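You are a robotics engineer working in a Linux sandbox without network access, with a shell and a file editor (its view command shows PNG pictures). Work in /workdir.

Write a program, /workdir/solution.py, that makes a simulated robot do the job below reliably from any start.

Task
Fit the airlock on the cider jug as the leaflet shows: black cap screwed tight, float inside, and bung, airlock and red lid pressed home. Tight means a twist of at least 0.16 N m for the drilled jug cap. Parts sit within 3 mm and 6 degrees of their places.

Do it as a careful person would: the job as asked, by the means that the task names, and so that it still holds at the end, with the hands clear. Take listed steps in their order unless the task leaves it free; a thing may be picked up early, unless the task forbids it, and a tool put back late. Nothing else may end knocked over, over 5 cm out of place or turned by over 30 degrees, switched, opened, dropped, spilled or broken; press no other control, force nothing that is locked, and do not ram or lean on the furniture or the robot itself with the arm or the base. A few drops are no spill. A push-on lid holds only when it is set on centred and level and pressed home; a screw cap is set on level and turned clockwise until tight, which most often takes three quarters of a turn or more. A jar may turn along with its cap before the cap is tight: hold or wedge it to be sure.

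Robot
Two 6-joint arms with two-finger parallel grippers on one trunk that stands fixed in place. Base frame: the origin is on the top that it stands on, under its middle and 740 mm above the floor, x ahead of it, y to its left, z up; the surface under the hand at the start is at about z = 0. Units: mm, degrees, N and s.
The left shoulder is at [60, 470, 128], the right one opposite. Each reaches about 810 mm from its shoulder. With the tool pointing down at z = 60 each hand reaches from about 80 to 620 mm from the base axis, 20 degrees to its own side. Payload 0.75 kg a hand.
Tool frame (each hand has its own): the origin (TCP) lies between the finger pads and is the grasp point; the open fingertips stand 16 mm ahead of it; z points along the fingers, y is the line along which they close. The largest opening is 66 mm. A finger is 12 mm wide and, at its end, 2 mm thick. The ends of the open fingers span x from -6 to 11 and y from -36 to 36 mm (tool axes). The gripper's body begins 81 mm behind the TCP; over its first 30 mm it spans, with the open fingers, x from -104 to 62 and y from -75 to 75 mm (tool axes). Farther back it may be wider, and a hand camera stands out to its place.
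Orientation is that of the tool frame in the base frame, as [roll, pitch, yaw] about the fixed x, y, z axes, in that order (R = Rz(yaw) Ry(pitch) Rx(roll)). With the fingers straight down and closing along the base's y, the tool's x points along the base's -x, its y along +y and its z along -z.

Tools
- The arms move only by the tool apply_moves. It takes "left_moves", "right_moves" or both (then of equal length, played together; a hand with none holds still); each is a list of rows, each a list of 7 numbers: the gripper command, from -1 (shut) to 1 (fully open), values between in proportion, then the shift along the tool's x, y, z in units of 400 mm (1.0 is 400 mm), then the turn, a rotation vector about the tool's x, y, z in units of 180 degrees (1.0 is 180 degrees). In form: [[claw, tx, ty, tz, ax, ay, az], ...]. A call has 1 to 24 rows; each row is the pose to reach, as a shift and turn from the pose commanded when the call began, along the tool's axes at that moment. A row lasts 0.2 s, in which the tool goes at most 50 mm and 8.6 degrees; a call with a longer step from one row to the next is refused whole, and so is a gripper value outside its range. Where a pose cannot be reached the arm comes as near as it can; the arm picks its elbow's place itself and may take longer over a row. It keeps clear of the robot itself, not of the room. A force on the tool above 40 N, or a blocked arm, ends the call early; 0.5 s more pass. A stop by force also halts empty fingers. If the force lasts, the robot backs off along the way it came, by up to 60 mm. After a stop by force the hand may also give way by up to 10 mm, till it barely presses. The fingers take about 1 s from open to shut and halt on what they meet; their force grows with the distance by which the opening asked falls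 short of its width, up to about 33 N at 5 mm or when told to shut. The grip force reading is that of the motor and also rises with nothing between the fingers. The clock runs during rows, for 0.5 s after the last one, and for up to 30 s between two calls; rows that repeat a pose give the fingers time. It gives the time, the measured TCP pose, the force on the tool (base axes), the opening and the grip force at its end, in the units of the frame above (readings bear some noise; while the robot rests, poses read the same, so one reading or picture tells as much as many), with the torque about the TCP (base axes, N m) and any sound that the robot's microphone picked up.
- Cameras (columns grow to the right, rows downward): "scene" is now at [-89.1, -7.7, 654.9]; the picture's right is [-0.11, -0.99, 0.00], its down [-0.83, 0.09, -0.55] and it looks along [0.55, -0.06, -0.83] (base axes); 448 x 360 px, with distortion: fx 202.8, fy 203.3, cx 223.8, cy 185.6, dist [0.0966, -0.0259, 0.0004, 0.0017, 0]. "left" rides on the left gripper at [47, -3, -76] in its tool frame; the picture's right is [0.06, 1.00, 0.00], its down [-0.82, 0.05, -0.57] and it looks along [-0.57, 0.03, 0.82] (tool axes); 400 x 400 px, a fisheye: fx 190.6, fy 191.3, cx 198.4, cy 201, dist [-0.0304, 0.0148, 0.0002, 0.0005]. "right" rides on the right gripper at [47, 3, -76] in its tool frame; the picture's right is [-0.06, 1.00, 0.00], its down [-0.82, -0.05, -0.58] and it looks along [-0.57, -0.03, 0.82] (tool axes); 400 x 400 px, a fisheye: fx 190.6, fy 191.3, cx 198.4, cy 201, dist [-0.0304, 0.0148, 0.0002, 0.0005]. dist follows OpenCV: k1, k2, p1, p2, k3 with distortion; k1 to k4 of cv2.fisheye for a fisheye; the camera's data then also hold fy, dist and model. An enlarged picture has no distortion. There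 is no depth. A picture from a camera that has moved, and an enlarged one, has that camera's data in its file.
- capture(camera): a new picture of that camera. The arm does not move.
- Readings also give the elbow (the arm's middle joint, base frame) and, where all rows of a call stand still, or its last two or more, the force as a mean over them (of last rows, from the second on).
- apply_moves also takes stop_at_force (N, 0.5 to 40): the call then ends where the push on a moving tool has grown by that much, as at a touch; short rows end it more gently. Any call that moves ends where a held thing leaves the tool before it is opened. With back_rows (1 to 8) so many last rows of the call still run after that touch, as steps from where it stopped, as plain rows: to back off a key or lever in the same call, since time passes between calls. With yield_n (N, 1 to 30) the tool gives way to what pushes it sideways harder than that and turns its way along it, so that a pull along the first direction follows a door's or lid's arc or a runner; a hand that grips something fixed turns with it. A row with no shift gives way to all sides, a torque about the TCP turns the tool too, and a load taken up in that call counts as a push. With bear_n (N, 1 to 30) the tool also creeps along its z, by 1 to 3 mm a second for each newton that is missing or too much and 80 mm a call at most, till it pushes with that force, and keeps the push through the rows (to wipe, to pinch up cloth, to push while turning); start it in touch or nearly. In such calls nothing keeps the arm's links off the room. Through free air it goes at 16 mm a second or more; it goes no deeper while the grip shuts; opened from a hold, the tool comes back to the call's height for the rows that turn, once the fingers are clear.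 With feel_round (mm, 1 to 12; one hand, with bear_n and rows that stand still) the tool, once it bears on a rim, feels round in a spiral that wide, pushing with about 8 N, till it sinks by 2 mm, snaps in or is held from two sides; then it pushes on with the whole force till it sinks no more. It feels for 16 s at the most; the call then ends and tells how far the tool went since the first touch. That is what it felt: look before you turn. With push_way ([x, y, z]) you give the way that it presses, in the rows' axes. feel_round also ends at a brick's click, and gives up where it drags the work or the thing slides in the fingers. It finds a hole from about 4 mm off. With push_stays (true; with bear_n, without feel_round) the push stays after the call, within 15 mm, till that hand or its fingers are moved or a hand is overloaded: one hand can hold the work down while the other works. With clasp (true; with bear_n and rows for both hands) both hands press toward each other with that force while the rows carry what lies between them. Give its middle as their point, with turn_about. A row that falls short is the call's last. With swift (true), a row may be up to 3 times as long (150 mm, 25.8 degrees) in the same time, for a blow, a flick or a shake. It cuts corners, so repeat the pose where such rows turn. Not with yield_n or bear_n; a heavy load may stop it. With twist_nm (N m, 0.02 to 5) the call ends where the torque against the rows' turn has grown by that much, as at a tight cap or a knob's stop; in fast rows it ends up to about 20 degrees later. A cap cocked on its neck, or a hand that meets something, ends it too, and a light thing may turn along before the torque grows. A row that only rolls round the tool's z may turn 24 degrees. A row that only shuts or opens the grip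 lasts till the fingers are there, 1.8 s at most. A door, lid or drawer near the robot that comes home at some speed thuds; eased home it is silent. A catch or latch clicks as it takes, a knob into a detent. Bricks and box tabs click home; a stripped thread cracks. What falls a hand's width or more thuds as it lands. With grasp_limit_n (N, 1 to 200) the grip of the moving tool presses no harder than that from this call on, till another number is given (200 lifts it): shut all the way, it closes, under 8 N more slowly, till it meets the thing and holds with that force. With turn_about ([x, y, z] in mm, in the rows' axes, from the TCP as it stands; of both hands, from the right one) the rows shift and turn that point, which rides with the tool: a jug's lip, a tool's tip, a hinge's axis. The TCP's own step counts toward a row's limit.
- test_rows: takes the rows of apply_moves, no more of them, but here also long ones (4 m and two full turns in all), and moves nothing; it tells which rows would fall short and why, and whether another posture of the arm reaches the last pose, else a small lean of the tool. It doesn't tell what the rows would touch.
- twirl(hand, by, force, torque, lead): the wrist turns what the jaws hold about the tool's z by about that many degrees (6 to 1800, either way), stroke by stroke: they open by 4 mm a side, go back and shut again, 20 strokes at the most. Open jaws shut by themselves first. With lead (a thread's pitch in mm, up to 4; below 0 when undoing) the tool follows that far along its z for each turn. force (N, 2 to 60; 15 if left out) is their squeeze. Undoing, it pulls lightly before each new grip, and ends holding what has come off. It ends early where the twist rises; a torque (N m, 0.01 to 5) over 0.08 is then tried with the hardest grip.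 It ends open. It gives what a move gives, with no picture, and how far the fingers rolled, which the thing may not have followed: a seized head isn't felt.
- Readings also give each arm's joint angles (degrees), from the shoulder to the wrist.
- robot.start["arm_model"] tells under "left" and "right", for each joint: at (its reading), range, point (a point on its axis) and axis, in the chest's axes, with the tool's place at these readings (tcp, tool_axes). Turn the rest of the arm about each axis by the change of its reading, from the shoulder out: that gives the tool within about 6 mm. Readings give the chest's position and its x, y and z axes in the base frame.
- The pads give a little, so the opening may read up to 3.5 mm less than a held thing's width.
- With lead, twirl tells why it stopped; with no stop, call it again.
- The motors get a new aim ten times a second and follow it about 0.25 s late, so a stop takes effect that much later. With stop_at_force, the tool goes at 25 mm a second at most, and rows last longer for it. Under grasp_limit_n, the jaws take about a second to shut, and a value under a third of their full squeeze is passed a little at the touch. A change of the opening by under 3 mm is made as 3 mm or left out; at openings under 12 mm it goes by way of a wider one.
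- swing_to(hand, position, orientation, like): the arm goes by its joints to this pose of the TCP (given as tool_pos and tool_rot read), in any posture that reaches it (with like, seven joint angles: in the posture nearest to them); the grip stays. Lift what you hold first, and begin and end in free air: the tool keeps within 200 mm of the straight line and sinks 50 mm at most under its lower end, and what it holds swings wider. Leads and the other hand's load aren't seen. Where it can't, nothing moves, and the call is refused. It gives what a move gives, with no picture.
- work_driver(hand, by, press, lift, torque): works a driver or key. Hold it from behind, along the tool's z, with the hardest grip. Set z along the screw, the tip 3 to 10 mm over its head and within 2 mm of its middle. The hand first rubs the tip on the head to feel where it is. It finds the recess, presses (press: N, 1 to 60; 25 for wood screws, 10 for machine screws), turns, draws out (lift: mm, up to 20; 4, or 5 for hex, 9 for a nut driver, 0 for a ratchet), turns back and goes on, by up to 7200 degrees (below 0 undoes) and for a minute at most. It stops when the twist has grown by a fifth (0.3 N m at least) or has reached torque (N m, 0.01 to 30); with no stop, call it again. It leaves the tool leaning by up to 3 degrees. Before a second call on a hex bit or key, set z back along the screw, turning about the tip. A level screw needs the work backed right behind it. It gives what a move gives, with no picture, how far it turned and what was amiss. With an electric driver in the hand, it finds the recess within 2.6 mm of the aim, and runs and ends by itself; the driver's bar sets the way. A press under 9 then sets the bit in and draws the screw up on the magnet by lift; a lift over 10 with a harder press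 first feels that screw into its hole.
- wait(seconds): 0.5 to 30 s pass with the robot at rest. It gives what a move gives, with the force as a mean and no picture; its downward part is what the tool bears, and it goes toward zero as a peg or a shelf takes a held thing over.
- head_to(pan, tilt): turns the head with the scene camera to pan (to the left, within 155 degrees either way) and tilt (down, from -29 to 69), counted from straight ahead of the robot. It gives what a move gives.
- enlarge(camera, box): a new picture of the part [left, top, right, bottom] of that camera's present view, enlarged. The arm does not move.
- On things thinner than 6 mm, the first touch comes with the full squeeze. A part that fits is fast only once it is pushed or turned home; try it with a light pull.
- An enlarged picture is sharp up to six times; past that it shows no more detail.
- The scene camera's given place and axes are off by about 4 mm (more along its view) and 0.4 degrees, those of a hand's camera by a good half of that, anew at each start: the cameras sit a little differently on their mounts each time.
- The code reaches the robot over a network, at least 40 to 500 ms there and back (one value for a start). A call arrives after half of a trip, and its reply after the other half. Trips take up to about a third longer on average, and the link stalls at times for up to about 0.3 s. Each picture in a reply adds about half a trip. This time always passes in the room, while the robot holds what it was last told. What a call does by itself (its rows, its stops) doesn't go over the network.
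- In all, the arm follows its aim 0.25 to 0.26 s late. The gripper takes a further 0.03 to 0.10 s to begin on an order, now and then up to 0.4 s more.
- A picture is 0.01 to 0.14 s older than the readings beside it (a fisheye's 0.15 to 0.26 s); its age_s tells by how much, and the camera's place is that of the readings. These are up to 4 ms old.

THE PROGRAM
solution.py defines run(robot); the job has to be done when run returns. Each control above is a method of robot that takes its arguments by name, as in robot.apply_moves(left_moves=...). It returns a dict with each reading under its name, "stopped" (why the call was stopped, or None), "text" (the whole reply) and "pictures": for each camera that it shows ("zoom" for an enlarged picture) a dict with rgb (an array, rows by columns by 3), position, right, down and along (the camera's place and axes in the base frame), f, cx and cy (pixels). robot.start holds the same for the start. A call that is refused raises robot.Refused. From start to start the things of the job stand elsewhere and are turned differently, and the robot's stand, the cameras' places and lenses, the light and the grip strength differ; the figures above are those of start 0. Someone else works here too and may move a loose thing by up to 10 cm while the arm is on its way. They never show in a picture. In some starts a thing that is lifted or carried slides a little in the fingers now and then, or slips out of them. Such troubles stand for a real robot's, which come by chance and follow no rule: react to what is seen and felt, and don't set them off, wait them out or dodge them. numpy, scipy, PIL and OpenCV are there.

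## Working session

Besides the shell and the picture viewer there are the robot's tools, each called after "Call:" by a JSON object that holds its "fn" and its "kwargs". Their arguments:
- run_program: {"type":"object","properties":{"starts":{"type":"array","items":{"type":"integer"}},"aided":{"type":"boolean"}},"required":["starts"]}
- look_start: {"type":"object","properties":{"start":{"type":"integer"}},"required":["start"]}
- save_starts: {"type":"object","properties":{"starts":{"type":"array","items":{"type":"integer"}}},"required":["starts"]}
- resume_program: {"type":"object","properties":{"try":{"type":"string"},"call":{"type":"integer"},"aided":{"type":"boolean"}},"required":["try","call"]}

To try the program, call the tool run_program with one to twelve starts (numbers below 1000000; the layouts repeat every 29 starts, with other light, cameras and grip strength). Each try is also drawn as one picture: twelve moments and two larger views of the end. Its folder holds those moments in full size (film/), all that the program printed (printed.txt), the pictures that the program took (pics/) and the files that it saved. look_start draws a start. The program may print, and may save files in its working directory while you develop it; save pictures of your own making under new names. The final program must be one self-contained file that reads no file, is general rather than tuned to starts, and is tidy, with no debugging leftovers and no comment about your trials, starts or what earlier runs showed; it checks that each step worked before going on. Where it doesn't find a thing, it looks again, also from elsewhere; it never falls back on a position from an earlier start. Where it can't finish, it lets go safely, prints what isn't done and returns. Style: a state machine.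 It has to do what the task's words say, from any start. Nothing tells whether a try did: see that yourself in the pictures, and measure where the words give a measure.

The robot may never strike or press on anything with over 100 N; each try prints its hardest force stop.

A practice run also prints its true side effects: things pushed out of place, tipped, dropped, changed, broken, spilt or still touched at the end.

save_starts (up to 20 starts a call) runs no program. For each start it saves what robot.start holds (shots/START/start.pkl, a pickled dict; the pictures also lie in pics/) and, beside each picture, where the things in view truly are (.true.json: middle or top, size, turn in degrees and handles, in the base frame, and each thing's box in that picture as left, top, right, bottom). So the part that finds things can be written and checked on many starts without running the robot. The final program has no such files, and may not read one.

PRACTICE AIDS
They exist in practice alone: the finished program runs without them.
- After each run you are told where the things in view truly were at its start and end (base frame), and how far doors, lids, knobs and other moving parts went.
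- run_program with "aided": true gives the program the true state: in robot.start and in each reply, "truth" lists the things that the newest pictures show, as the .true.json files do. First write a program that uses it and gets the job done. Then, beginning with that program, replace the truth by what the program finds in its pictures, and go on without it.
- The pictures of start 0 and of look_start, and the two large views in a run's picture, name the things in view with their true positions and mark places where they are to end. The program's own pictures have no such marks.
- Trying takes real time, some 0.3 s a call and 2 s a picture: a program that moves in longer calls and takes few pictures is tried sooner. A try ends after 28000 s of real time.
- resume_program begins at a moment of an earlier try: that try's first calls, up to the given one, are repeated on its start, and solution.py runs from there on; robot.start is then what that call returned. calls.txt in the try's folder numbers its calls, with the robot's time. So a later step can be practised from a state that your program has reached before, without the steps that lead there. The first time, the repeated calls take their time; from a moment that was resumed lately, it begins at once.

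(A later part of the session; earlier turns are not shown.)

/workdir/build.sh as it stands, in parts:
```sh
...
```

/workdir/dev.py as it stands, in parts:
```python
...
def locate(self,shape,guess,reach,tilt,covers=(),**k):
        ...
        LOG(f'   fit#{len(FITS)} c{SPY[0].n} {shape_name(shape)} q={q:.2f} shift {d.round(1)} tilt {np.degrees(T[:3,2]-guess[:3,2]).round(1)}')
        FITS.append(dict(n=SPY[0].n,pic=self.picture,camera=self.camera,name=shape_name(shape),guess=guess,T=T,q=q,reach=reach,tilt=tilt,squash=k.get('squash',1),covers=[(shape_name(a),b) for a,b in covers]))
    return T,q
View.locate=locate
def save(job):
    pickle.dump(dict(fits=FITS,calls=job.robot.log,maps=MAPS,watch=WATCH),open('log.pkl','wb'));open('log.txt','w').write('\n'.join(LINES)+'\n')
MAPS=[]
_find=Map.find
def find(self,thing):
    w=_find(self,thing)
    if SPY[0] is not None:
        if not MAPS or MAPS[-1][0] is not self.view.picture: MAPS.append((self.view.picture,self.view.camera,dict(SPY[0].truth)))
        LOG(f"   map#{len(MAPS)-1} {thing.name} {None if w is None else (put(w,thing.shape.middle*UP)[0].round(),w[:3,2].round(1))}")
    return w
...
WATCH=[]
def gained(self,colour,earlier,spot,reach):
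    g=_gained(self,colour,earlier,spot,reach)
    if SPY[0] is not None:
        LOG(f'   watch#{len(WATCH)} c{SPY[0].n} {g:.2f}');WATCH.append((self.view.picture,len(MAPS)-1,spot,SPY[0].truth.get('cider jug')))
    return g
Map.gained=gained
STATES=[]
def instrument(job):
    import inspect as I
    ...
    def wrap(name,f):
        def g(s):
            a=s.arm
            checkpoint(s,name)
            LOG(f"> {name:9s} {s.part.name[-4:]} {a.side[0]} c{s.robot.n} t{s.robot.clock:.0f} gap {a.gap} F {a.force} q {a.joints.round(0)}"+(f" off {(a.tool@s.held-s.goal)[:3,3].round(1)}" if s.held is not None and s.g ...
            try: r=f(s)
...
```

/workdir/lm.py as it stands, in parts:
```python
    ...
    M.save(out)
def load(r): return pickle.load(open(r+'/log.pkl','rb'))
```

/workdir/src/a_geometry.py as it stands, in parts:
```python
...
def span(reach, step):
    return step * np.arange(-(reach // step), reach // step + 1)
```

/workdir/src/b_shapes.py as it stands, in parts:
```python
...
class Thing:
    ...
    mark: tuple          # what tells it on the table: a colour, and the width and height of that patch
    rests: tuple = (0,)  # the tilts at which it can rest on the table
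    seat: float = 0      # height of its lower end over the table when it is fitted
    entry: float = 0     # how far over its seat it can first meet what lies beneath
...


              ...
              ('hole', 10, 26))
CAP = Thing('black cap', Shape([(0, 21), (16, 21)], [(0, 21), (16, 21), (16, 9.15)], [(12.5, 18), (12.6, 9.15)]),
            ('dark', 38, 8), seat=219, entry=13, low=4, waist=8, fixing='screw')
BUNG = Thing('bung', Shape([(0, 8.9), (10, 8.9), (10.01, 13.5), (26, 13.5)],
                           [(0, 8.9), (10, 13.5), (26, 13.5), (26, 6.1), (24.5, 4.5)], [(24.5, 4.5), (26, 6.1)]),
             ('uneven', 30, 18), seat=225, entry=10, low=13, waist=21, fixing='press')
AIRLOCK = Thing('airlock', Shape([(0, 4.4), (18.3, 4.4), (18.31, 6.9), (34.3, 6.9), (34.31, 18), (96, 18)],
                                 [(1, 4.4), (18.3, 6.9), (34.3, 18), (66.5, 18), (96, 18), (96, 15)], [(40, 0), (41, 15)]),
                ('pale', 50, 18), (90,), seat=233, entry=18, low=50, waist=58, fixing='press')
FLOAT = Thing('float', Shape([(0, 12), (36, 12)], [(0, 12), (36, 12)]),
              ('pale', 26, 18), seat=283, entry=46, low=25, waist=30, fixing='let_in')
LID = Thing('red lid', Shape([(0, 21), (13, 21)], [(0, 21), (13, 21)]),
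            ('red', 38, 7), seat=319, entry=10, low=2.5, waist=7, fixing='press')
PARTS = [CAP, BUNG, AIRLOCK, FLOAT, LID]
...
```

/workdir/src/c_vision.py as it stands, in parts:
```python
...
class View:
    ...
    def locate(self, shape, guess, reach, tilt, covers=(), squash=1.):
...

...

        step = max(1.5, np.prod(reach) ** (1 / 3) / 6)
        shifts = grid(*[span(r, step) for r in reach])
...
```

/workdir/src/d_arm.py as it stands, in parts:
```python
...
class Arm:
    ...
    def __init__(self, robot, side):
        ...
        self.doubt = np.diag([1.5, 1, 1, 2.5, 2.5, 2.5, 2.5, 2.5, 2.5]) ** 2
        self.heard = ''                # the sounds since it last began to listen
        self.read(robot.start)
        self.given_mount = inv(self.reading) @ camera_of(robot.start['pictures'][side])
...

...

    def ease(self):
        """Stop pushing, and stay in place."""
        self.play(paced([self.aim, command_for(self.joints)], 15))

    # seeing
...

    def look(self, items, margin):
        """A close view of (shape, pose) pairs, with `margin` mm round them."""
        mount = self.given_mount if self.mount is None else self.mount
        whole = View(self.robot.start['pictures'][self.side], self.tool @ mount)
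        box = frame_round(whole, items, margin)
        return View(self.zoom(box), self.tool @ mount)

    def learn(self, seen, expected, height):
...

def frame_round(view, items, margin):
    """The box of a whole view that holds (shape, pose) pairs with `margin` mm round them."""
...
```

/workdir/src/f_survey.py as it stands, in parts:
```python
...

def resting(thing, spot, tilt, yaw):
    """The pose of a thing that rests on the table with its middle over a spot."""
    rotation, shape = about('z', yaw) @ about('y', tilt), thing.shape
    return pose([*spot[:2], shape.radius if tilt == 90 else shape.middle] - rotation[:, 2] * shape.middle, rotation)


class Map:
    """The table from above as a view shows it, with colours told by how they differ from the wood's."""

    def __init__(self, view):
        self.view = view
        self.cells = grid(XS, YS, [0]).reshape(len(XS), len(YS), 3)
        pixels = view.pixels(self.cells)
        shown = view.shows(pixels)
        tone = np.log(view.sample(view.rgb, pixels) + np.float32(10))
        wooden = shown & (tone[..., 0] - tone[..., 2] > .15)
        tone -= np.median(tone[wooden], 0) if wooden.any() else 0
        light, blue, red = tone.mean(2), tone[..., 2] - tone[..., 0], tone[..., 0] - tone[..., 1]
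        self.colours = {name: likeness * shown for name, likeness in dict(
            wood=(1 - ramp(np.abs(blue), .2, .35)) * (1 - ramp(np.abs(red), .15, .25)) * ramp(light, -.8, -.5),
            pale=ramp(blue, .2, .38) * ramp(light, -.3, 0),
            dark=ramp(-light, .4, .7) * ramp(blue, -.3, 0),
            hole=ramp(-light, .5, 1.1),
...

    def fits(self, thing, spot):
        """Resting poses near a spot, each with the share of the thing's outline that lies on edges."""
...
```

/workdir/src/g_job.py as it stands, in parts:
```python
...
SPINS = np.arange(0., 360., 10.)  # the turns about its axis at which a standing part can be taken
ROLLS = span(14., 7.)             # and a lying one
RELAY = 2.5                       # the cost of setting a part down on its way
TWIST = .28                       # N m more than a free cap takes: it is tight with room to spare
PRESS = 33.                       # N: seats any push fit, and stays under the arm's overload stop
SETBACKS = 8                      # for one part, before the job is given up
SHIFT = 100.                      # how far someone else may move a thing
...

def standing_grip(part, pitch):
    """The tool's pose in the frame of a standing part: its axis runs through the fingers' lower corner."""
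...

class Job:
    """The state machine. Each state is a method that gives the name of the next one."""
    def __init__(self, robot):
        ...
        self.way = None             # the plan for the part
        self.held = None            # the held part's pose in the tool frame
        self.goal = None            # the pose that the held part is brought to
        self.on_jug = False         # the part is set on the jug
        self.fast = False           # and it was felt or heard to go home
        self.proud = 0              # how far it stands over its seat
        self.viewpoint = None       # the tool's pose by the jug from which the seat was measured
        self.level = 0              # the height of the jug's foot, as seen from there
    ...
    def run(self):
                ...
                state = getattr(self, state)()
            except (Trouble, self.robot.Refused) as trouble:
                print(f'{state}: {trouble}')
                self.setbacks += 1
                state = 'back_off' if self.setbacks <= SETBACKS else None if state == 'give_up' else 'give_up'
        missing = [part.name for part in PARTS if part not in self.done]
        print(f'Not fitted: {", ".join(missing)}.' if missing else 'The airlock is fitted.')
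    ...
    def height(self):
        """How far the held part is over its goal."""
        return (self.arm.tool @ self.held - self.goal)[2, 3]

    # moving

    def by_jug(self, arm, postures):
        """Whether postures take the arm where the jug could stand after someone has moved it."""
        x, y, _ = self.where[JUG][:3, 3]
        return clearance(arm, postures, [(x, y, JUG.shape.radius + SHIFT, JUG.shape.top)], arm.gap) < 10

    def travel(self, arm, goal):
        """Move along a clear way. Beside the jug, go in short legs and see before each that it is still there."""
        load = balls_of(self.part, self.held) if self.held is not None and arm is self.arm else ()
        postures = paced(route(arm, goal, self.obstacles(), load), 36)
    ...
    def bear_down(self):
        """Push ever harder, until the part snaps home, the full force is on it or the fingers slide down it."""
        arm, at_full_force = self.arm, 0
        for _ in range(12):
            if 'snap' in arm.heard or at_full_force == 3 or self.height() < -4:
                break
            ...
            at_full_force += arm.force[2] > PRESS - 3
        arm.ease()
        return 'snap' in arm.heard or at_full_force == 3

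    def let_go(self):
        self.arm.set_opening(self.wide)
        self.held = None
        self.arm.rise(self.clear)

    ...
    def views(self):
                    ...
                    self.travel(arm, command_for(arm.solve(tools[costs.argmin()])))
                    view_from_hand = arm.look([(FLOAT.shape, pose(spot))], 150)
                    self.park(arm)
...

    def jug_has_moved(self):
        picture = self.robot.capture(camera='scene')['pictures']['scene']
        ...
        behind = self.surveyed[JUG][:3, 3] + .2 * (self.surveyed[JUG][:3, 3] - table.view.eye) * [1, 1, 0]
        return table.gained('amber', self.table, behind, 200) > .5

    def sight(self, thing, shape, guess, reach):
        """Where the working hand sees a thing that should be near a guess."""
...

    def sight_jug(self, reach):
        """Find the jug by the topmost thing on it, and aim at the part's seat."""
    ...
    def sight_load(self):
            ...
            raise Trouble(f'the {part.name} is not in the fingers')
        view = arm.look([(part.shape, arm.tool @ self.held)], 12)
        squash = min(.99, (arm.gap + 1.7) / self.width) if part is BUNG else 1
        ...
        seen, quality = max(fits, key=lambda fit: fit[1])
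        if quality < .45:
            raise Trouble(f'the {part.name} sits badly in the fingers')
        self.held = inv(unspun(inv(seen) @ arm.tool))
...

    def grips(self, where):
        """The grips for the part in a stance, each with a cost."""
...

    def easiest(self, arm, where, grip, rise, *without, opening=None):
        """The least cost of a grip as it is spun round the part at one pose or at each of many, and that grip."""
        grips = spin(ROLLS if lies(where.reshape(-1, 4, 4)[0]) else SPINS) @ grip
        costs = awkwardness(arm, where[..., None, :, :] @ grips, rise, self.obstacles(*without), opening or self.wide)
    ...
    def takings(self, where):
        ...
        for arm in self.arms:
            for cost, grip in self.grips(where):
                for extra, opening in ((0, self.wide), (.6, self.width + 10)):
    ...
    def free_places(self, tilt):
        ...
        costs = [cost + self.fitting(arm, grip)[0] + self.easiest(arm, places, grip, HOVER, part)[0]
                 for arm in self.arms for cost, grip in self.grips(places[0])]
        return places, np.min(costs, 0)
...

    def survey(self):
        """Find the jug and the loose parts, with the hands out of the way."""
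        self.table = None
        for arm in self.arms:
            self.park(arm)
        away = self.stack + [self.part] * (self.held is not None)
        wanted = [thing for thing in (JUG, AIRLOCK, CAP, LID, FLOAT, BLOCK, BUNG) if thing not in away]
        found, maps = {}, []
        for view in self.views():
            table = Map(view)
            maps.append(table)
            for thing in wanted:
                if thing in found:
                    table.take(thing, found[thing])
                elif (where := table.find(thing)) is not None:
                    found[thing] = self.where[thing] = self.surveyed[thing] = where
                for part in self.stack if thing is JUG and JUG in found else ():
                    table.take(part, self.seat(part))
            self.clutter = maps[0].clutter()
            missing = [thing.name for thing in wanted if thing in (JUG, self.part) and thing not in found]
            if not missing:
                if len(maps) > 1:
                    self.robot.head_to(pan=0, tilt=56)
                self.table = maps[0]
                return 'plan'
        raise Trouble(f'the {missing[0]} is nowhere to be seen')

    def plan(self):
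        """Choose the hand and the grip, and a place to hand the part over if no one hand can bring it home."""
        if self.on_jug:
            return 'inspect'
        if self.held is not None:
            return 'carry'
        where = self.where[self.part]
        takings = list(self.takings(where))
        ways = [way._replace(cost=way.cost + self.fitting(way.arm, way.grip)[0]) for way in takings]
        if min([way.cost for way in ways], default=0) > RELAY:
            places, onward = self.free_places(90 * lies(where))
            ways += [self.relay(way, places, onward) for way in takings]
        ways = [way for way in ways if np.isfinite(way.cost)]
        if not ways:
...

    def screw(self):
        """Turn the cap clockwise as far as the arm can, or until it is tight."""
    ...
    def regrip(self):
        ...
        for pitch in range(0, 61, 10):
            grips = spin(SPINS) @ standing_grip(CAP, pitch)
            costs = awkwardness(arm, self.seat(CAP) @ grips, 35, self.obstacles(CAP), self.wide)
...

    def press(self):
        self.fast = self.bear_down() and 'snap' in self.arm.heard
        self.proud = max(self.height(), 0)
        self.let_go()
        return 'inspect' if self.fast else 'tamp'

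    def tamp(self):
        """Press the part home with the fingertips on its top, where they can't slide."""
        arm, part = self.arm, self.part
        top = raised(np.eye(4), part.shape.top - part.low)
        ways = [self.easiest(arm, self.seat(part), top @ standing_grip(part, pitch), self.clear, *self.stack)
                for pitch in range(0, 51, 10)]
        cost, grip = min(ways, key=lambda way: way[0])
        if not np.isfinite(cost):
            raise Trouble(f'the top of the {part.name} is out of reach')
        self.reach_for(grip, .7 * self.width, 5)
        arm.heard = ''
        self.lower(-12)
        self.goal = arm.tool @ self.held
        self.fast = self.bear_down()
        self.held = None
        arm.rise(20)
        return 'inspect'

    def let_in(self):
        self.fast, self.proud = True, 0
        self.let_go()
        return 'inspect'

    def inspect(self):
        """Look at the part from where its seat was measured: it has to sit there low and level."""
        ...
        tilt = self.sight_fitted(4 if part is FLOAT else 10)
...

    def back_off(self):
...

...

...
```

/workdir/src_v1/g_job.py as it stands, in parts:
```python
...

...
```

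```bash
cd /workdir && cp -r src src_v3 && cat > p1.py <<'E'
from ed import *
# --- shapes
sub('src/b_shapes.py',[
("    rests: tuple = (0,)  # the tilts at which it can rest on the table\n",
 "    rests: tuple = (0,)  # the tilts at which it can rest on the table, the usual one first\n"),
("CAP = Thing('black cap', Shape([(0, 21), (16, 21)], [(0, 21), (16, 21), (16, 9.15)], [(12.5, 18), (12.6, 9.15)]),\n            ('dark', 38, 8), seat",
 "CAP = Thing('black cap', Shape([(0, 21), (16, 21)], [(0, 21), (0, 18), (16, 21), (16, 9.15)], [(12.5, 18), (12.6, 9.15)]),\n            ('dark', 38, 8), (0, 180, 90), seat"),
("('uneven', 30, 18), seat","('uneven', 30, 18), (0, 90, 180), seat"),
("('pale', 50, 18), (90,), seat","('pale', 50, 18), (90, 180), seat"),
("('pale', 26, 18), seat","('pale', 26, 18), (0, 90, 180), seat"),
("('red', 38, 7), seat","('red', 38, 7), (0, 180, 90), seat"),
])
# --- vision
between('src/c_vision.py',"        step = max(1.5, np.prod(reach)",None,'''        shifts, step = lattice(reach)
        scores = self.scan(shape, model(np.zeros(6))[0][1], shifts, step, covers)
        fits, shift = [], np.zeros(3)
        while len(fits) < 12 and scores.max() >= 0:
            numbers, (quality,) = self.align(model, [*reach, tilt, tilt, .03 if squash < 1 else 1e-5], [*shift, 0, 0, 0], covers)
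            fits.append((quality - .003 * norm(numbers[:3]), nudged(guess, numbers, shape.middle), quality))
            if len(fits) > 2 and max(fit[0] for fit in fits) > .75:
                break
            shift = shifts[scores.argmax()]
            scores = np.where(norm(shifts - shift, axis=1) < 1.5 * step, -1, scores)
        return max(fits, key=lambda fit: fit[0])[1:]


''')
sub('src/a_geometry.py',[("""    return step * np.arange(-(reach // step), reach // step + 1)
""","""    return step * np.arange(-(reach // step), reach // step + 1)


def lattice(reach):
    \"\"\"Shifts that fill a box, and the step between them.\"\"\"
    step = max(1.5, np.prod(reach) ** (1 / 3) / 6)
    return grid(*[span(r, step) for r in reach]), step
""")])
# --- arm
between('src/d_arm.py',"def frame_round",None,'''def frame_round(view, shape, where, margin):
    """The box of a fisheye's view whose enlargement holds a shape with `margin` mm round it."""
    rings = np.concatenate([about('z', span(180, 30)) @ [r, 0, z] for z, r in shape.outer])
    points = put(inv(view.camera) @ where, rings)
    depths = points[:, 2:].clip(20)
    low = ((points[:, :2] - margin) / depths).min(0).clip(-1.25, .8)
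    high = ((points[:, :2] + margin) / depths).max(0).clip(low + .2, 1.25)
    return view.pixels(put(view.camera, 100 * np.c_[[low, high], [1, 1]])).ravel()


''')
sub('src/d_arm.py',[
("""    def look(self, items, margin):
        \"\"\"A close view of (shape, pose) pairs, with `margin` mm round them.\"\"\"
""","""    def look(self, shape, where, margin):
        \"\"\"A close view of a shape, with `margin` mm round it.\"\"\"
"""),
("""        box = frame_round(whole, items, margin)
        return View(self.zoom(box), self.tool @ mount)
""","""        return View(self.zoom(frame_round(whole, shape, where, margin)), self.tool @ mount)
"""),
("""    def ease(self):
        \"\"\"Stop pushing, and stay in place.\"\"\"
        self.play(paced([self.aim, command_for(self.joints)], 15))
""","""    def ease(self, force=0):
        \"\"\"Stay in place, and push down with no more than a force.\"\"\"
        self.play(paced([self.aim, command_for(self.joints) - self.giving(force * UP)], 15))
"""),
("        self.heard = ''                # the sounds since it last began to listen\n","        self.heard = ''                # the sounds during its moves\n"),
])
E
python3 p1.py && sed -n 1,5p src/f_survey.py && tail -5 src/c_vision.py
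```

```text
# ---------------------------------------------------------------- the survey of the table

CELL = 2.
XS, YS = np.arange(-120, 641, CELL), np.arange(-580, 581, CELL)

            shift = shifts[scores.argmax()]
            scores = np.where(norm(shifts - shift, axis=1) < 1.5 * step, -1, scores)
        return max(fits, key=lambda fit: fit[0])[1:]
```

```bash
cd /workdir && cat > p2.py <<'E'
from ed import *
F='src/f_survey.py'
between(F,"def resting(","class Map:",'''def resting(thing, spot, tilt, yaw):
    """The pose of a thing that rests on the table with its middle over a spot."""
    rotation, shape = about('z', yaw) @ about('y', tilt), thing.shape
    return pose([*spot[:2], shape.radius if tilt == 90 else shape.middle] - rotation[:, 2] * shape.middle, rotation)


def stances(thing, tilts):
    """The tilts and yaws at which a thing can rest."""
    return [(tilt, yaw) for tilt in tilts for yaw in range(0, 360 if tilt == 90 else 90 if thing is BLOCK else 1, 15)]


def stance_of(where):
    """The tilt and yaw of the resting pose that is nearest to a pose."""
    x, y, z = where[:3, 2]
    return (90, np.degrees(np.arctan2(y, x))) if abs(z) < .7 else (0 if z > 0 else 180, 0)


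def middle_of(thing, where):
    return put(where, thing.shape.middle * UP)[0]


''')
between(F,"    def fits(self, thing, spot):","    def gained(",'''    def fits(self, thing, spot, tilt):
        """Resting poses near a spot, each with the share of the thing's outline that lies on edges."""
        view, reach = self.view.cropped(spot, 2.2 * thing.mark[1] + 50), 6 + thing.mark[1] / 3
        shifts, yaws = grid(span(reach, reach / 8), span(reach, reach / 8), [0]), np.array(stances(thing, [tilt]))[:, 1]
        scores = np.array([view.scan(thing.shape, resting(thing, spot, tilt, yaw), shifts, reach / 8, self.covers)
                           for yaw in yaws])
        for best in np.argsort(-scores.max(1))[:4]:
            yaw, near = yaws[best], spot + shifts[scores[best].argmax()]

            def model(numbers):
                return [(thing.shape, resting(thing, near[:2] + numbers[:2], tilt, yaw + numbers[2]))]

            numbers, (quality,) = view.align(model, [6, 6, 8], covers=self.covers, widths=(3, 2, 1.5, 1, 1))
            yield model(numbers)[0][1], quality

    def find(self, thing, tilt):
        """The pose of a thing that rests on the table at a tilt, or None."""
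        best, found = 1.1 if thing in PARTS else .8, None
        for likelihood, spot in self.spots(*thing.mark):
            for where, quality in self.fits(thing, spot, tilt):
                axis = self.behind(put(where, np.linspace(.1, .9, 12)[:, None] * thing.shape.top * UP))[0]
                filled = View.sample(self.colours[thing.mark[0]].astype(np.float32), axis[None]).mean()
                score = quality * (quality > .45) + .4 * likelihood + .3 * filled
                if score > best:
                    best, found = score, where
            if best > 1.25:
                break
        return found

''')
sub('src/c_vision.py',[("""        return max(fits, key=lambda fit: fit[0])[1:]
""","""        return max(fits, key=lambda fit: fit[0])[1:]

    def likeliest(self, shape, fit, guesses, reach):
        \"\"\"A fit, or one near another guess if that explains clearly more of the picture's edges.\"\"\"
        scores = [self.scan(shape, guess, *lattice(reach)).max() for guess in guesses]
        fits = [fit] + [self.locate(shape, guesses[best], reach, 6) for best in np.argsort(scores)[-6:]]
        evidence = np.array([(quality - .45) * len(self.outline(shape, where)[0]) for where, quality in fits])
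        evidence[0] *= 1.15
        return fits[evidence.argmax()]
""")])

G='src/g_job.py'
sub(G,[
("ROLLS = span(14., 7.)             # and a lying one\n","ROLLS = np.r_[-14:15:7, 166:195:7]   # and a lying one\n"),
("SETBACKS = 8  ","SETBACKS = 10 "),
])
between(G,"def standing_grip(","class Job:",'''def standing_grip(low, pitch):
    """The tool's pose in the frame of a standing part: the axis runs through the fingers' lower corner at `low`."""
    rotation = tool_rotation(pitch)
    corner, tip = rotation @ CORNER, rotation @ (CORNER - [5 * max(0, 1 - pitch / 45), 0, 0])
    return pose([-tip[0], 0, low - corner[2]], rotation)


def lying_grip(waist, pitch):
    """The tool's pose in the frame of a lying part: the fingertips reach 9 mm past its axis."""
    rotation = tool_rotation(pitch)
    return pose(waist * UP - rotation @ [3, 0, 7], rotation)


def grips_for(part, tilt):
    """The grips for a part that rests at a tilt, each with a cost."""
    if tilt == 90:
        return [(((pitch - 62) / 30) ** 2, lying_grip(part.waist, pitch)) for pitch in (55, 62, 70, 80, 90)]
    top = part.shape.top
    frame, low = (pose(top * UP, about('y', 180)), top - part.waist) if tilt else (pose(), part.low)
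    return [(((pitch - 40) / 25) ** 2, frame @ standing_grip(low, pitch)) for pitch in (0, 15, *range(25, 56, 5))]


def unspun(grip):
    """A grip, spun about the part's axis so that the fingers close along the part's y."""
    return spin(np.degrees(np.arctan2(grip[0, 1], grip[1, 1]))) @ grip


def settled(part, seen):
    """The resting pose that is nearest to a part's pose as it is seen."""
    where = resting(part, middle_of(part, seen), *stance_of(seen))
    return raised(where, (middle_of(part, seen) - middle_of(part, where))[2])


''')
sub(G,[
("""        self.goal = None            # the pose that the held part is brought to
""","""        self.askew = False          # it has slid so far that this pose can't be trusted
        self.goal = None            # the pose that the held part is brought to
"""),
("""        self.proud = 0              # how far it stands over its seat
""","""        self.loose = 0              # the push fits on the jug that are not home
        self.proud = 0              # how far the part stands over its seat
"""),
("""            except (Trouble, self.robot.Refused) as trouble:
                print(f'{state}: {trouble}')
                self.setbacks += 1
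                state = 'back_off' if self.setbacks <= SETBACKS else None if state == 'give_up' else 'give_up'
""","""            except (Trouble, self.robot.Refused, ValueError, cv2.error) as trouble:
                print(f'{state}: {trouble}')
                self.setbacks += 1
                state = 'back_off' if self.setbacks <= SETBACKS + 3 else None
            if state == 'survey' and self.setbacks > SETBACKS:
                state = 'finish' if self.held is None else 'stop_over'
"""),
("""        return (self.arm.tool @ self.held - self.goal)[2, 3]
""","""        return (self.arm.tool @ self.held - self.goal)[2, 3]

    def listen(self):
        \"\"\"Keep count of the loose push fits: each snaps as it goes home, and pops if it comes out again.\"\"\"
        for arm in self.arms:
            self.loose += arm.heard.count('pop') - arm.heard.count('snap')
            arm.heard = ''
        return self.loose

    def note_off_jug(self):
        self.on_jug, self.fast, self.loose = False, False, max(self.listen() - 1, 0)
"""),
("""        \"\"\"Push ever harder, until the part snaps home, the full force is on it or the fingers slide down it.\"\"\"
""","""        \"\"\"Push ever harder, until all has snapped home or the fingers slide. Tells whether it took the full force.\"\"\"
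"""),
("            if 'snap' in arm.heard or at_full_force == 3","            if self.listen() <= 0 or at_full_force == 3"),
("""        arm.ease()
        return 'snap' in arm.heard or at_full_force == 3
""","""        arm.ease(6)
        return at_full_force == 3
"""),
("""        self.held = None
        self.arm.rise(self.clear)
""","""        self.held, self.askew = None, False
        self.arm.rise(self.clear)
"""),
("arm.look([(FLOAT.shape, pose(spot))], 150)","arm.look(FLOAT.shape, pose(spot), 150)"),
("behind, 200) > .5","behind, 200) > .7"),
])
between(G,"    def sight(self,","    def sight_jug(",'''    def sight(self, thing, shape, guess, reach, others=()):
        """Where the working hand sees a thing that should be near a guess, or else near one of the others."""
        arm, load, box = self.arm, self.part.shape, (reach, reach, .7 * reach)
        view = arm.look(shape, guess, reach)
        covers = [] if self.held is None else [(load, load.swollen(arm.tool @ self.held, 1.5))]
        seen, quality = view.locate(shape, guess, box, .7 + np.sqrt(np.diag(arm.doubt)[3:5].max()), covers)
        if others and (quality < .72 or self.setbacks):
            seen, quality = view.likeliest(shape, (seen, quality), others, box)
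        if quality < .5:
            raise Trouble(f'the {thing.name} is not where it was')
        return seen

    def sight_part(self, reach, tilts=()):
        """Find the part on the table; it may have come to rest at one of the tilts."""
        part = self.part
        others = [resting(part, middle_of(part, self.where[part]), *stance) for stance in stances(part, tilts)]
        seen = self.sight(part, part.shape, self.where[part], reach, others)
        expected = resting(part, middle_of(part, self.surveyed[part]), *stance_of(seen))
        self.where[part] = settled(part, self.arm.learn(seen, expected, part.shape.middle))

''')
sub(G,[
("arm.look([(part.shape, arm.tool @ self.held)], 12)","arm.look(part.shape, arm.tool @ self.held, 12)"),
("""        if quality < .45:
            raise Trouble(f'the {part.name} sits badly""","""        self.askew = quality < .45
        if self.askew:
            raise Trouble(f'the {part.name} sits badly"""),
])
between(G,"    def grips(self, where):","    def easiest(","")
sub(G,[
("spin(ROLLS if lies(where.reshape(-1, 4, 4)[0]) else SPINS)","spin(ROLLS if stance_of(where.reshape(-1, 4, 4)[0])[0] == 90 else SPINS)"),
("for cost, grip in self.grips(where):","for cost, grip in grips_for(self.part, stance_of(where)[0]):"),
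("in self.grips(places[0])]","in grips_for(part, tilt)]"),
])
between(G,"    def survey(self):","    def screw(self):",'''    def survey(self):
        """Find the jug and the parts that are on the table, with the hands out of the way."""
        self.table = None
        for arm in self.arms:
            self.park(arm)
        away = self.done + [self.part] * (self.held is not None)
        wanted = [thing for thing in (JUG, AIRLOCK, CAP, LID, FLOAT, BLOCK, BUNG) if thing not in away]
        found, maps = {}, []
        for view in self.views():
            maps.append(Map(view))
            self.search(maps[-1], wanted, found)
            self.clutter = maps[0].clutter()
            missing = [thing for thing in wanted if thing in (JUG, self.part) and thing not in [*found, *self.stack]]
            if not missing:
                if self.on_jug and self.part in found:
                    self.note_off_jug()
                if len(maps) > 1:
                    self.robot.head_to(pan=0, tilt=56)
                self.table = maps[0]
                return 'plan'
        raise Trouble(f'the {missing[0].name} is nowhere to be seen')

    def plan(self):
        """Choose the hand and the grip, and a place to hand the part over if no one hand can bring it home."""
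        if self.done == PARTS:
            return 'finish'
        if self.on_jug:
            return {'screw': 'regrip', 'press': 'tamp', 'let_in': 'inspect'}[self.part.fixing]
        if self.held is not None:
            return 'carry'
        if self.part not in self.where:
            return 'survey'
        where = self.where[self.part]
        takings = list(self.takings(where))
        ways = [way._replace(cost=way.cost + self.fitting(way.arm, way.grip)[0]) for way in takings]
        if min([way.cost for way in ways], default=0) > RELAY:
            places, onward = self.free_places(min(stance_of(where)[0], 90))
            ways += [self.relay(way, places, onward) for way in takings]
        ways = [way for way in ways if np.isfinite(way.cost)]
        if not ways:
            raise Trouble(f'no hand can bring the {self.part.name} to the jug')
        self.way = min(ways, key=lambda way: way.cost)
        self.arm = self.way.arm
        return 'pick'

    def pick(self):
        arm, part, grip = self.arm, self.part, self.way.grip
        planned = self.where[part]
        arm.opening = WIDEST if arm.mount is None else self.way.opening
        self.hover(raised(planned @ grip, HOVER))
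        if arm.mount is None:
            arm.measure_mount()
        self.sight_part(28, part.rests)
        if angle_between(planned[:3, 2], self.where[part][:3, 2]) > 15:
            self.setbacks += 1
            return 'plan' if self.setbacks <= SETBACKS else 'back_off'
        arm.set_opening(self.way.opening)
        arm.steer(raised(self.where[part] @ grip, 26))
        self.sight_part(8)
        arm.settle(self.where[part] @ grip)
        self.held = inv(unspun(inv(self.where.pop(part)) @ arm.tool))
        arm.set_opening(0)
        arm.rise(HOVER)
        self.sight_load()
        return 'carry' if self.way.stopover is None else 'put_down'

    def stop_over(self):
        """Choose where to set down a part that can't be fitted as it is held."""
        grip = inv(self.held)
        places, onward = self.free_places(90 if angle_between(grip[:3, 2], -UP) > 58 else self.part.rests[0])
        self.way = self.relay(Way(0, self.arm, grip, 0), places, onward.clip(None, 99))
        if not np.isfinite(self.way.cost):
            raise Trouble(f'the {self.part.name} can be brought nowhere as it is held')
        return 'put_down'

    def put_down(self):
        arm, part, place = self.arm, self.part, self.way.stopover
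        self.goal = place @ self.easiest(arm, place, inv(self.held), HOVER)[1] @ self.held
        self.hover(self.over_goal(HOVER))
        if not self.askew:
            self.sight_load()
        arm.settle(self.over_goal(30 if self.askew else 12))
        self.lower(-15)
        arm.ease()
        self.where[part] = settled(part, arm.tool @ self.held)
        self.let_go()
        self.setbacks += 1
        return 'survey'

    def carry(self):
        cost, grip = self.fitting(self.arm, inv(self.held))
        if self.askew or not np.isfinite(cost):
            return 'stop_over'
        self.goal = self.seat(self.part) @ grip @ self.held
        self.hover(self.over_goal(self.part.entry + 30))
        self.sight_load()
        self.sight_jug(22)
        return 'set_on'

    def set_on(self):
        """Centre the part over its seat and let it down; where it meets the rim, try again and a little aside."""
        arm, part = self.arm, self.part
        for aside in ((0, 0), (0, 0), (1.5, 0), (-1.5, 0), (0, 1.5), (0, -1.5)):
            arm.settle(self.over_goal(part.entry + 24), 2)
            self.sight_jug(8)
            arm.settle(self.over_goal(part.entry + 4), .7)
            self.sight_load()
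            self.sight_jug(1.4)
            self.goal[:3, 3] += self.goal[:3, :2] @ aside
            arm.settle(self.over_goal(part.entry + 2), .5)
            self.lower(part.entry - put(inv(self.held), CORNER)[0, 2] + 4 if part is FLOAT else -5)
            if self.height() < part.entry - 3:
                self.viewpoint = inv(self.where[JUG]) @ self.over_goal(max(part.entry + 24, self.clear))
                self.on_jug, self.level, self.twists = True, self.where[JUG][2, 3], []
                self.loose += part.fixing == 'press'
                return part.fixing
            arm.steer(self.over_goal(part.entry + 8))
        raise Trouble(f'the {part.name} does not go in')

''')
sub(G,[("standing_grip(CAP, pitch)","standing_grip(CAP.low, pitch)")])
between(G,"    def press(self):","    def let_in(self):",'''    def press(self):
        """Press the part home. It is let go only if it is in deep enough to stay."""
        self.bear_down()
        self.proud = max(self.height(), 0)
        if self.listen() > 0 and self.proud > self.part.entry / 2:
            self.note_off_jug()
            raise Trouble(f'the {self.part.name} does not go in')
        self.let_go()
        self.fast = self.listen() <= 0
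        return 'inspect' if self.fast else 'tamp'

    def tamp(self):
        """Press the part home with the fingertips on its top, where they can't slide."""
        arm, part = self.arm, self.part
        ways = [self.easiest(arm, self.seat(part), standing_grip(part.shape.top, pitch), self.clear, *self.stack)
                for pitch in range(0, 51, 10)]
        cost, grip = min(ways, key=lambda way: way[0])
        if not np.isfinite(cost):
            raise Trouble(f'the top of the {part.name} is out of reach')
        self.reach_for(grip, .7 * self.width, 5)
        self.loose = max(self.listen(), 1)
        self.lower(-12)
        self.goal = arm.tool @ self.held
        if self.bear_down():
            self.loose = 0
        self.held, self.fast = None, self.listen() <= 0
        arm.rise(20)
        return 'inspect'

''')
sub(G,[
("self.proud > 4 or","self.proud > 4.5 or"),
("        return 'finish' if part is PARTS[-1] else 'plan'\n","        return 'plan'\n"),
("""            arm.set_opening(self.wide)
            self.held = None
""","""            arm.set_opening(self.wide)
            self.held, self.askew = None, False
"""),
("""    def give_up(self):
        for arm in self.arms:
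            self.park(arm)

""",""),
("""    def jug_has_moved(self):""","""    def search(self, table, things, found):
        \"\"\"Find in a map what earlier ones did not show: first as each thing last rested, then toppled.\"\"\"
        for thing in things:
            last = stance_of(self.where[thing])[0] if thing in self.where else thing.rests[0]
            for tilt in sorted(thing.rests, key=lambda tilt: tilt != last):
                if thing not in found and (where := table.find(thing, tilt)) is not None:
                    found[thing] = self.where[thing] = self.surveyed[thing] = where
            if thing in found:
                table.take(thing, found[thing])
            for part in self.stack if thing is JUG and JUG in found else ():
                table.take(part, self.seat(part))

    def jug_has_moved(self):"""),
])
E
python3 p2.py && ./build.sh && python3 - <<'E'
from ed import *
sub('dev.py',[("def find(self,thing):\n    w=_find(self,thing)","def find(self,thing,tilt):\n    w=_find(self,thing,tilt)"),
("""LOG(f"   map#{len(MAPS)-1} {thing.name} {None""","""LOG(f"   map#{len(MAPS)-1} {thing.name} @{tilt} {None"""),
("            checkpoint(s,name)\n","            if CP[0]: checkpoint(s,name)\n"),
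("STATES=[]\n","STATES=[];CP=[False]\n"),
("""def save(job):
    pickle.dump(dict(fits=FITS,calls=job.robot.log,maps=MAPS,watch=WATCH),open('log.pkl','wb'));""","""def packed(pic): return dict(pic,rgb=cv2.imencode('.png',pic['rgb'])[1])
def save(job):
    P={}
    def pk(p): return P.setdefault(id(p),packed(p)) if id(p) not in P else P[id(p)]
    pickle.dump(dict(fits=[dict(f,pic=pk(f['pic'])) for f in FITS],calls=job.robot.log,maps=[(pk(a),b,c) for a,b,c in MAPS],watch=[(pk(w[0]),*w[1:]) for w in WATCH if w[-1]>.4]),open('log.pkl','wb'));"""),
("SPY[0].truth.get('cider jug')))","SPY[0].truth.get('cider jug'),g))"),
("T=T,q=q,","T=T,q=q,truth=dict(SPY[0].truth),"),
])
open('lm.py','a').write('''
def load(r):
    import cv2
    L=pickle.load(open(r+'/log.pkl','rb'))
    for p in [f['pic'] for f in L.get('fits',[])]+[m[0] for m in L.get('maps',[])]+[m[0] for m in L.get('watch',[])]:
        if p['rgb'].ndim<3: p['rgb']=cv2.imdecode(p['rgb'],1)
    return L
''')
E
cp exp_dev.py solution.py; python3 -c "import dev"; python3 t2.py "[0,10,15]"
```

```text
0 l  1.1 p40  | l  0.7 p40  | r  2.3 p90  | l  1.9 p55  | l  0.1 p40  0.4
10 l  1.1 p35  | l  0.7 p40  | r  0.4 p70  | l  1.3 p55  | l  0.0 p40  0.5
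15 r  1.1 p40  | l  0.8 p40  | r  2.6 N62  | r  0.9 p55  | r  0.5 p55  0.6
```

Call:
{"fn": "run_program", "kwargs": {"starts": [155,153,158,151], "aided": true}}

```text
start 155: the program ran to its end; ended at 599 s after 460 calls; force stops 0; side effects: none; picture: runs/021_start155/film.png
truly, at the start (base frame, mm): cider jug middle [319.0, 154.0, 116.0], turned 67.0 degrees; airlock float middle [105.0, -284.0, 18.0], turned 46.0 degrees; drilled jug cap middle [125.0, 127.0, 8.0], turned 148.0 degrees; rubber bung middle [107.0, -43.0, 13.0], turned 19.0 degrees; airlock middle [492.0, -299.0, 18.0], turned 58.0 degrees; airlock lid middle [309.0, -138.0, 7.0], turned 60.0 degrees; airlock block middle [250.0, -270.0, 13.0], turned -90.0 degrees; leaflet middle [582.0, 69.0, 133.0], turned -83.0 degrees
truly, at the end (base frame, mm): cider jug middle [320.0, 154.0, 116.0], turned 55.0 degrees; airlock float middle [318.0, 155.0, 301.0], turned 97.0 degrees; drilled jug cap middle [320.0, 154.0, 227.0], turned 67.0 degrees; rubber bung middle [320.0, 154.0, 238.0], turned 23.0 degrees; airlock middle [320.0, 154.0, 282.0], turned -113.0 degrees; airlock lid middle [320.0, 154.0, 326.0], turned 54.0 degrees
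   MOVED c173 rubber bung [107.0, -43.0, 13.0]->[115.0, -5.0, 13.0]
   MOVED c174 rubber bung [115.0, -5.0, 13.0]->[119.0, 15.0, 13.0]
pick: the bung is not where it was
   MOVED c175 rubber bung [119.0, 15.0, 13.0]->[123.0, 28.0, 13.0]
The airlock is fitted.

start 153: the program ran to its end; ended at 394 s after 339 calls; force stops 0; side effects: none; picture: runs/021_start153/film.png
truly, at the start (base frame, mm): cider jug middle [356.0, -164.0, 116.0], turned 41.0 degrees; airlock float middle [127.0, -96.0, 18.0], turned 36.0 degrees; drilled jug cap middle [262.0, 139.0, 8.0], turned -102.0 degrees; rubber bung middle [84.0, 174.0, 13.0], turned 103.0 degrees; airlock middle [168.0, 50.0, 18.0], turned -134.0 degrees; airlock lid middle [90.0, -228.0, 7.0], turned -50.0 degrees; airlock block middle [200.0, -70.0, 13.0], turned -90.0 degrees
truly, at the end (base frame, mm): cider jug middle [355.0, -162.0, 116.0], turned 34.0 degrees; airlock float middle [357.0, -163.0, 301.0], turned 65.0 degrees; drilled jug cap middle [355.0, -162.0, 227.0], turned -87.0 degrees; rubber bung middle [355.0, -162.0, 238.0], turned 96.0 degrees; airlock middle [355.0, -162.0, 282.0], turned 104.0 degrees; airlock lid middle [355.0, -162.0, 326.0], turned 11.0 degrees
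The airlock is fitted.

start 158: the program ran to its end; ended at 567 s after 383 calls; force stops 0; side effects: none; picture: runs/021_start158/film.png
truly, at the start (base frame, mm): cider jug middle [374.0, 158.0, 116.0], turned 145.0 degrees; airlock float middle [194.0, -53.0, 18.0], turned -4.0 degrees; drilled jug cap middle [148.0, 185.0, 8.0], turned 124.0 degrees; rubber bung middle [241.0, 210.0, 13.0], turned 82.0 degrees; airlock middle [225.0, 69.0, 18.0], turned -58.0 degrees; airlock lid middle [289.0, -105.0, 7.0], turned 5.0 degrees; leaflet middle [610.0, 319.0, 133.0], turned -90.0 degrees; scrumpy bottle middle [640.0, -500.0, 125.0], turned -76.0 degrees; scrumpy bottle middle [620.0, -600.0, 125.0], turned -101.0 degrees; airlock block middle [200.0, -170.0, 13.0], turned -90.0 degrees
truly, at the end (base frame, mm): cider jug middle [374.0, 159.0, 116.0], turned 143.0 degrees; drilled jug cap middle [374.0, 159.0, 227.0], turned 137.0 degrees; rubber bung middle [374.0, 159.0, 238.0], turned -22.0 degrees; airlock middle [374.0, 159.0, 282.0], turned 177.0 degrees; airlock lid middle [374.0, 159.0, 326.0], turned 55.0 degrees
The airlock is fitted.

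start 151: the program ran to its end; ended at 425 s after 362 calls; force stops 0; side effects: none; picture: runs/021_start151/film.png
truly, at the start (base frame, mm): cider jug middle [359.0, 108.0, 116.0], turned -147.0 degrees; airlock float middle [163.0, 33.0, 18.0], turned 67.0 degrees; drilled jug cap middle [271.0, 317.0, 8.0], turned -45.0 degrees; rubber bung middle [336.0, 401.0, 13.0], turned -17.0 degrees; airlock middle [92.0, -250.0, 18.0], turned -145.0 degrees; airlock lid middle [357.0, -51.0, 7.0], turned -104.0 degrees; airlock block middle [250.0, -120.0, 13.0], turned -90.0 degrees; leaflet middle [607.0, 445.0, 133.0], turned -100.0 degrees
truly, at the end (base frame, mm): cider jug middle [360.0, 110.0, 116.0], turned -149.0 degrees; airlock float middle [361.0, 111.0, 301.0], turned 51.0 degrees; drilled jug cap middle [360.0, 110.0, 227.0], turned 126.0 degrees; rubber bung middle [360.0, 110.0, 238.0], turned -47.0 degrees; airlock middle [360.0, 110.0, 282.0], turned -105.0 degrees; airlock lid middle [360.0, 110.0, 326.0], turned -154.0 degrees
The airlock is fitted.
```

```bash
cd /workdir && cat > rep.sh <<'E'
for d in runs/$1*; do echo "== $d"; grep -h -E "^> (press|let_in|tamp|stop_over|put_down)|heard|^   proud|TROUBLE|MOVED|twists|stopped" $d/log.txt | sed -E 's/ q \[[^]]*\]//; s/ F \[[^]]*\]//; s/ t[0-9]+ gap [0-9.]+//; s/!! call [0-9]+ //; s/  +/ /g' | awk '/twists/{last=$0;next} {if(last){print last;last=""} print}' | cut -c1-100 | tr '\n' ';' | cut -c1-${2:-1300}; echo; done
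E
sh rep.sh 021; cat > q1.py <<'E'
import glob,re,collections,sys
import numpy as np
Q=collections.defaultdict(list);S=collections.defaultdict(list)
for f in [g for p in sys.argv[1:] for g in glob.glob(f'runs/{p}*/log.txt')]:
    st=None;k=0
    for l in open(f):
        if l.startswith('>'): st=l.split()[1];part=l.split()[2];k=0
        m=re.match(r'   fit#\d+ c\d+ (.*) q=([\d.]+) shift \[(.*?)\]',l)
        if m:
            key=(m[1],st,part,min(k,3) if st in('pick','set_on') else '')
            Q[key].append(float(m[2]));S[key].append(np.linalg.norm(np.array(m[3].split(),float)));k+=1
for k in sorted(Q,key=str): print(k,len(Q[k]),np.round(np.percentile(Q[k],[0,10,50,100]),2),np.round(np.percentile(S[k],[50,90,100]),1))
E
python3 q1.py 021; python3 - <<'E'
from dv import *
for r in ['021_start155','021_start153']:
    L=load('runs/'+r)
    print([round(f['pic']['f']) for f in L['fits']])
E
ls -la runs/021*/log.pkl
```

```text
== runs/021_start151
 twists 49 [0.16 0.14 0.15 0.29 0.44 0.63] proud 0.6; proud 0.4;> press bung l c214 off [0.4 0.6 1.5]; heard snap; proud -0.0;> press lock r c257 off [0.6 0.7 1.6]; heard snap; proud 0.2;> let_in loat l c311 off [-0.1 -0.1 24.1]; proud 1.3;> press lid l c353 off [-0.6 -0.7 2.4]; heard snap; proud 0.3;

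== runs/021_start153
 twists 48 [0.13 0.13 0.13 0.21 0.37 0.46] proud -1.2; proud -0.8;> press bung r c188 off [ 0.4 -0.2 1. ]; heard snap; proud 0.5;> press lock l c236 off [0.1 0.7 1.7]; heard snap; proud -0.5;> let_in loat r c290 off [ 1.1 -0.8 19.7]; proud -1.7;> press lid r c331 off [ 0.4 -0.3 1.6]; heard snap; proud 0.9;

== runs/021_start155
 twists 50 [0.16 0.13 0.29 0.39 0.38 0.47] proud -1.8; proud -0.4; MOVED c173 rubber bung [107.0, -43.0, 13.0]->[115.0, -5.0, 13.0]; MOVED c174 rubber bung [115.0, -5.0, 13.0]->[119.0, 15.0, 13.0]; TROUBLE pick c174: Trouble('the bung is not where it was'); MOVED c175 rubber bung [119.0, 15.0, 13.0]->[123.0, 28.0, 13.0];> press bung l c284 off [0.7 0.1 1.5]; heard snap; proud 0.4;> press lock r c330 off [-0.2 0.4 0.9]; heard snap; proud 0.1;> let_in loat l c377 off [-3.1 0.8 21.4]; proud 1.4;> press lid l c452 off [-0.3 0.4 1.4]; heard snap; proud -0.1;

== runs/021_start158
 twists 48 [0.16 0.15 0.16 0.2 0.36 0.77] proud 0.9; proud -0.5;> press bung l c202 off [-0.1 -0.8 2. ]; heard snap; proud 0.3;> press lock l c272 off [ 0.6 -0.8 2. ]; heard snap; proud 0.1;> let_in loat l c331 off [-1.3 -1.3 24.4]; proud -2.0;> press lid l c374 off [-0.3 -0.1 1.9]; heard snap; proud -0.7;

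('airlock', 'carry', 'lid', '') 4 [0.84 0.86 0.92 0.92] [3.7 5.3 5.9]
('airlock', 'carry', 'loat', '') 4 [0.94 0.94 0.94 0.95] [2.1 2.5 2.5]
('airlock', 'carry', 'lock', '') 9 [0.4  0.41 0.64 0.76] [ 2.8 10.  11.2]
('airlock', 'inspect', 'loat', '') 4 [0.88 0.89 0.9  0.9 ] [0.3 0.8 1. ]
('airlock', 'inspect', 'lock', '') 4 [0.68 0.68 0.78 0.87] [0.6 1.9 2.4]
('airlock', 'pick', 'lock', 0) 4 [0.84 0.86 0.91 0.92] [ 9.4 13.7 15.3]
('airlock', 'pick', 'lock', 1) 4 [0.89 0.9  0.91 0.95] [1.3 2.2 2.4]
('airlock', 'pick', 'lock', 2) 4 [0.82 0.84 0.88 0.93] [1.3 1.7 1.7]
('airlock', 'set_on', 'lid', 0) 4 [0.87 0.87 0.88 0.89] [0.6 0.7 0.7]
('airlock', 'set_on', 'lid', 2) 4 [0.82 0.82 0.84 0.84] [0.4 0.7 0.7]
('airlock', 'set_on', 'lid', 3) 4 [0.81 0.81 0.82 0.87] [0.3 0.4 0.5]
('airlock', 'set_on', 'loat', 0) 4 [0.92 0.92 0.92 0.93] [0.3 0.4 0.4]
('airlock', 'set_on', 'loat', 2) 4 [0.87 0.87 0.88 0.89] [0.6 0.7 0.7]
('airlock', 'set_on', 'lock', 1) 4 [0.65 0.66 0.72 0.76] [0.3 0.5 0.6]
('airlock', 'set_on', 'lock', 2) 1 [0.65 0.65 0.65 0.65] [0.3 0.3 0.3]
('airlock', 'set_on', 'lock', 3) 4 [0.43 0.44 0.48 0.64] [5.1 6.5 7.1]
('black cap', 'carry', 'bung', '') 4 [0.81 0.83 0.89 0.92] [1.7 3.4 3.8]
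('black cap', 'carry', 'cap', '') 4 [0.9  0.91 0.93 0.97] [0.2 0.9 1.1]
('black cap', 'inspect', 'cap', '') 4 [0.87 0.87 0.88 0.88] [2.3 3.7 4.2]
('black cap', 'pick', 'cap', 0) 4 [0.82 0.83 0.86 0.9 ] [11.2 18.9 21.5]
('black cap', 'pick', 'cap', 1) 4 [0.94 0.94 0.94 0.95] [0.6 0.9 0.9]
('black cap', 'pick', 'cap', 2) 4 [0.93 0.93 0.94 0.95] [1.1 2.  2.3]
('black cap', 'regrip', 'cap', '') 11 [0.84 0.86 0.89 0.91] [1.5 2.5 2.9]
('black cap', 'set_on', 'bung', 0) 4 [0.87 0.87 0.88 0.96] [0.4 0.5 0.6]
('black cap', 'set_on', 'bung', 2) 4 [0.86 0.86 0.89 0.94] [0.4 0.7 0.8]
('black cap', 'set_on', 'bung', 3) 8 [0.84 0.85 0.92 0.97] [0.4 0.4 0.4]
('black cap', 'set_on', 'cap', 1) 4 [0.9  0.91 0.93 0.97] [0. 0. 0.]
('black cap', 'set_on', 'cap', 3) 2 [0.88 0.89 0.91 0.94] [0.2 0.4 0.4]
('bung', 'carry', 'bung', '') 4 [0.71 0.72 0.76 0.85] [1.1 2.1 2.2]
('bung', 'carry', 'lock', '') 4 [0.92 0.92 0.94 0.96] [ 6.4 16.4 19.2]
('bung', 'inspect', 'bung', '') 4 [0.77 0.78 0.84 0.9 ] [0.4 0.5 0.5]
('bung', 'pick', 'bung', 0) 6 [0.18 0.24 0.82 0.89] [ 5.8 20.6 30.4]
('bung', 'pick', 'bung', 1) 6 [0.19 0.45 0.78 0.86] [ 0.6 17.6 31.7]
('bung', 'pick', 'bung', 2) 6 [0.18 0.26 0.68 0.79] [ 3.3 19.3 28.2]
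('bung', 'pick', 'bung', 3) 14 [0.18 0.2  0.4  0.8 ] [ 8.2 30.9 32.4]
('bung', 'set_on', 'bung', 1) 4 [0.72 0.73 0.77 0.81] [0.3 1.5 2. ]
('bung', 'set_on', 'bung', 3) 4 [0.74 0.76 0.82 0.84] [0.  0.3 0.4]
('bung', 'set_on', 'lock', 0) 4 [0.9  0.91 0.94 0.96] [0.7 1.8 2.2]
('bung', 'set_on', 'lock', 2) 3 [0.83 0.84 0.89 0.89] [0.4 1.5 1.8]
('bung', 'set_on', 'lock', 3) 1 [0.83 0.83 0.83 0.83] [0.5 0.5 0.5]
('crown', 'inspect', 'loat', '') 4 [0.64 0.64 0.66 0.75] [3.7 5.9 6.5]
('float', 'carry', 'loat', '') 4 [0.76 0.76 0.76 0.79] [0.2 0.4 0.4]
('float', 'pick', 'loat', 0) 4 [0.85 0.85 0.9  0.98] [7.  8.4 8.7]
('float', 'pick', 'loat', 1) 4 [0.8  0.81 0.84 0.92] [1.2 1.5 1.5]
('float', 'pick', 'loat', 2) 4 [0.78 0.78 0.79 0.83] [2.4 3.1 3.3]
('float', 'set_on', 'loat', 1) 4 [0.7  0.71 0.78 0.82] [0.4 0.7 0.7]
('neck', 'carry', 'cap', '') 4 [0.66 0.67 0.7  0.78] [ 7.9 10.1 11. ]
('neck', 'set_on', 'cap', 0) 4 [0.67 0.67 0.68 0.7 ] [0.3 0.8 0.9]
('neck', 'set_on', 'cap', 2) 4 [0.65 0.66 0.7  0.77] [0.5 0.6 0.6]
('neck', 'set_on', 'cap', 3) 4 [0.68 0.68 0.7  0.76] [0.6 0.6 0.6]
('red lid', 'carry', 'lid', '') 4 [0.75 0.75 0.77 0.81] [0.3 0.5 0.5]
('red lid', 'inspect', 'lid', '') 4 [0.82 0.84 0.88 0.91] [0.8 1.4 1.5]
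('red lid', 'pick', 'lid', 0) 4 [0.94 0.94 0.96 0.99] [4.5 7.8 8.6]
('red lid', 'pick', 'lid', 1) 4 [0.84 0.85 0.88 0.91] [1.1 1.6 1.8]
('red lid', 'pick', 'lid', 2) 4 [0.74 0.75 0.78 0.81] [1.5 2.1 2.2]
('red lid', 'set_on', 'lid', 1) 4 [0.73 0.74 0.78 0.82] [0.1 0.4 0.5]
('red lid', 'set_on', 'lid', 3) 2 [0.79 0.79 0.8  0.8 ] [0.4 0.7 0.8]
[370, 649, 528, 533, 461, 680, 532, 873, 681, 532, 886, 647, 649, 650, 604, 441, 441, 441, 441, 441, 441, 441, 444, 444, 444, 444, 444, 444, 444, 634, 634, 634, 634, 634, 634, 634, 937, 621, 643, 282, 452, 643, 724, 468, 643, 736, 456, 643, 728, 593, 323, 345, 253, 249, 338, 596, 251, 906, 382, 397, 636, 542, 559, 380, 528, 560, 442, 504, 1161, 378, 616, 523, 520, 351, 412, 519, 460, 413, 519, 459, 415, 519, 463, 602]
[367, 628, 521, 527, 501, 701, 527, 903, 636, 674, 596, 450, 793, 681, 679, 419, 665, 679, 838, 639, 665, 828, 730, 341, 352, 246, 246, 321, 510, 243, 783, 345, 407, 637, 555, 567, 444, 478, 567, 481, 465, 1363, 368, 640, 526, 525, 367, 471, 521, 512, 612]
-rw-r--r-- 1 agent agent 13978975 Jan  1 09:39 runs/021_start151/log.pkl
-rw-r--r-- 1 agent agent 13368049 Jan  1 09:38 runs/021_start153/log.pkl
-rw-r--r-- 1 agent agent 17465041 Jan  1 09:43 runs/021_start155/log.pkl
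-rw-r--r-- 1 agent agent 12700172 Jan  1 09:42 runs/021_start158/log.pkl
```

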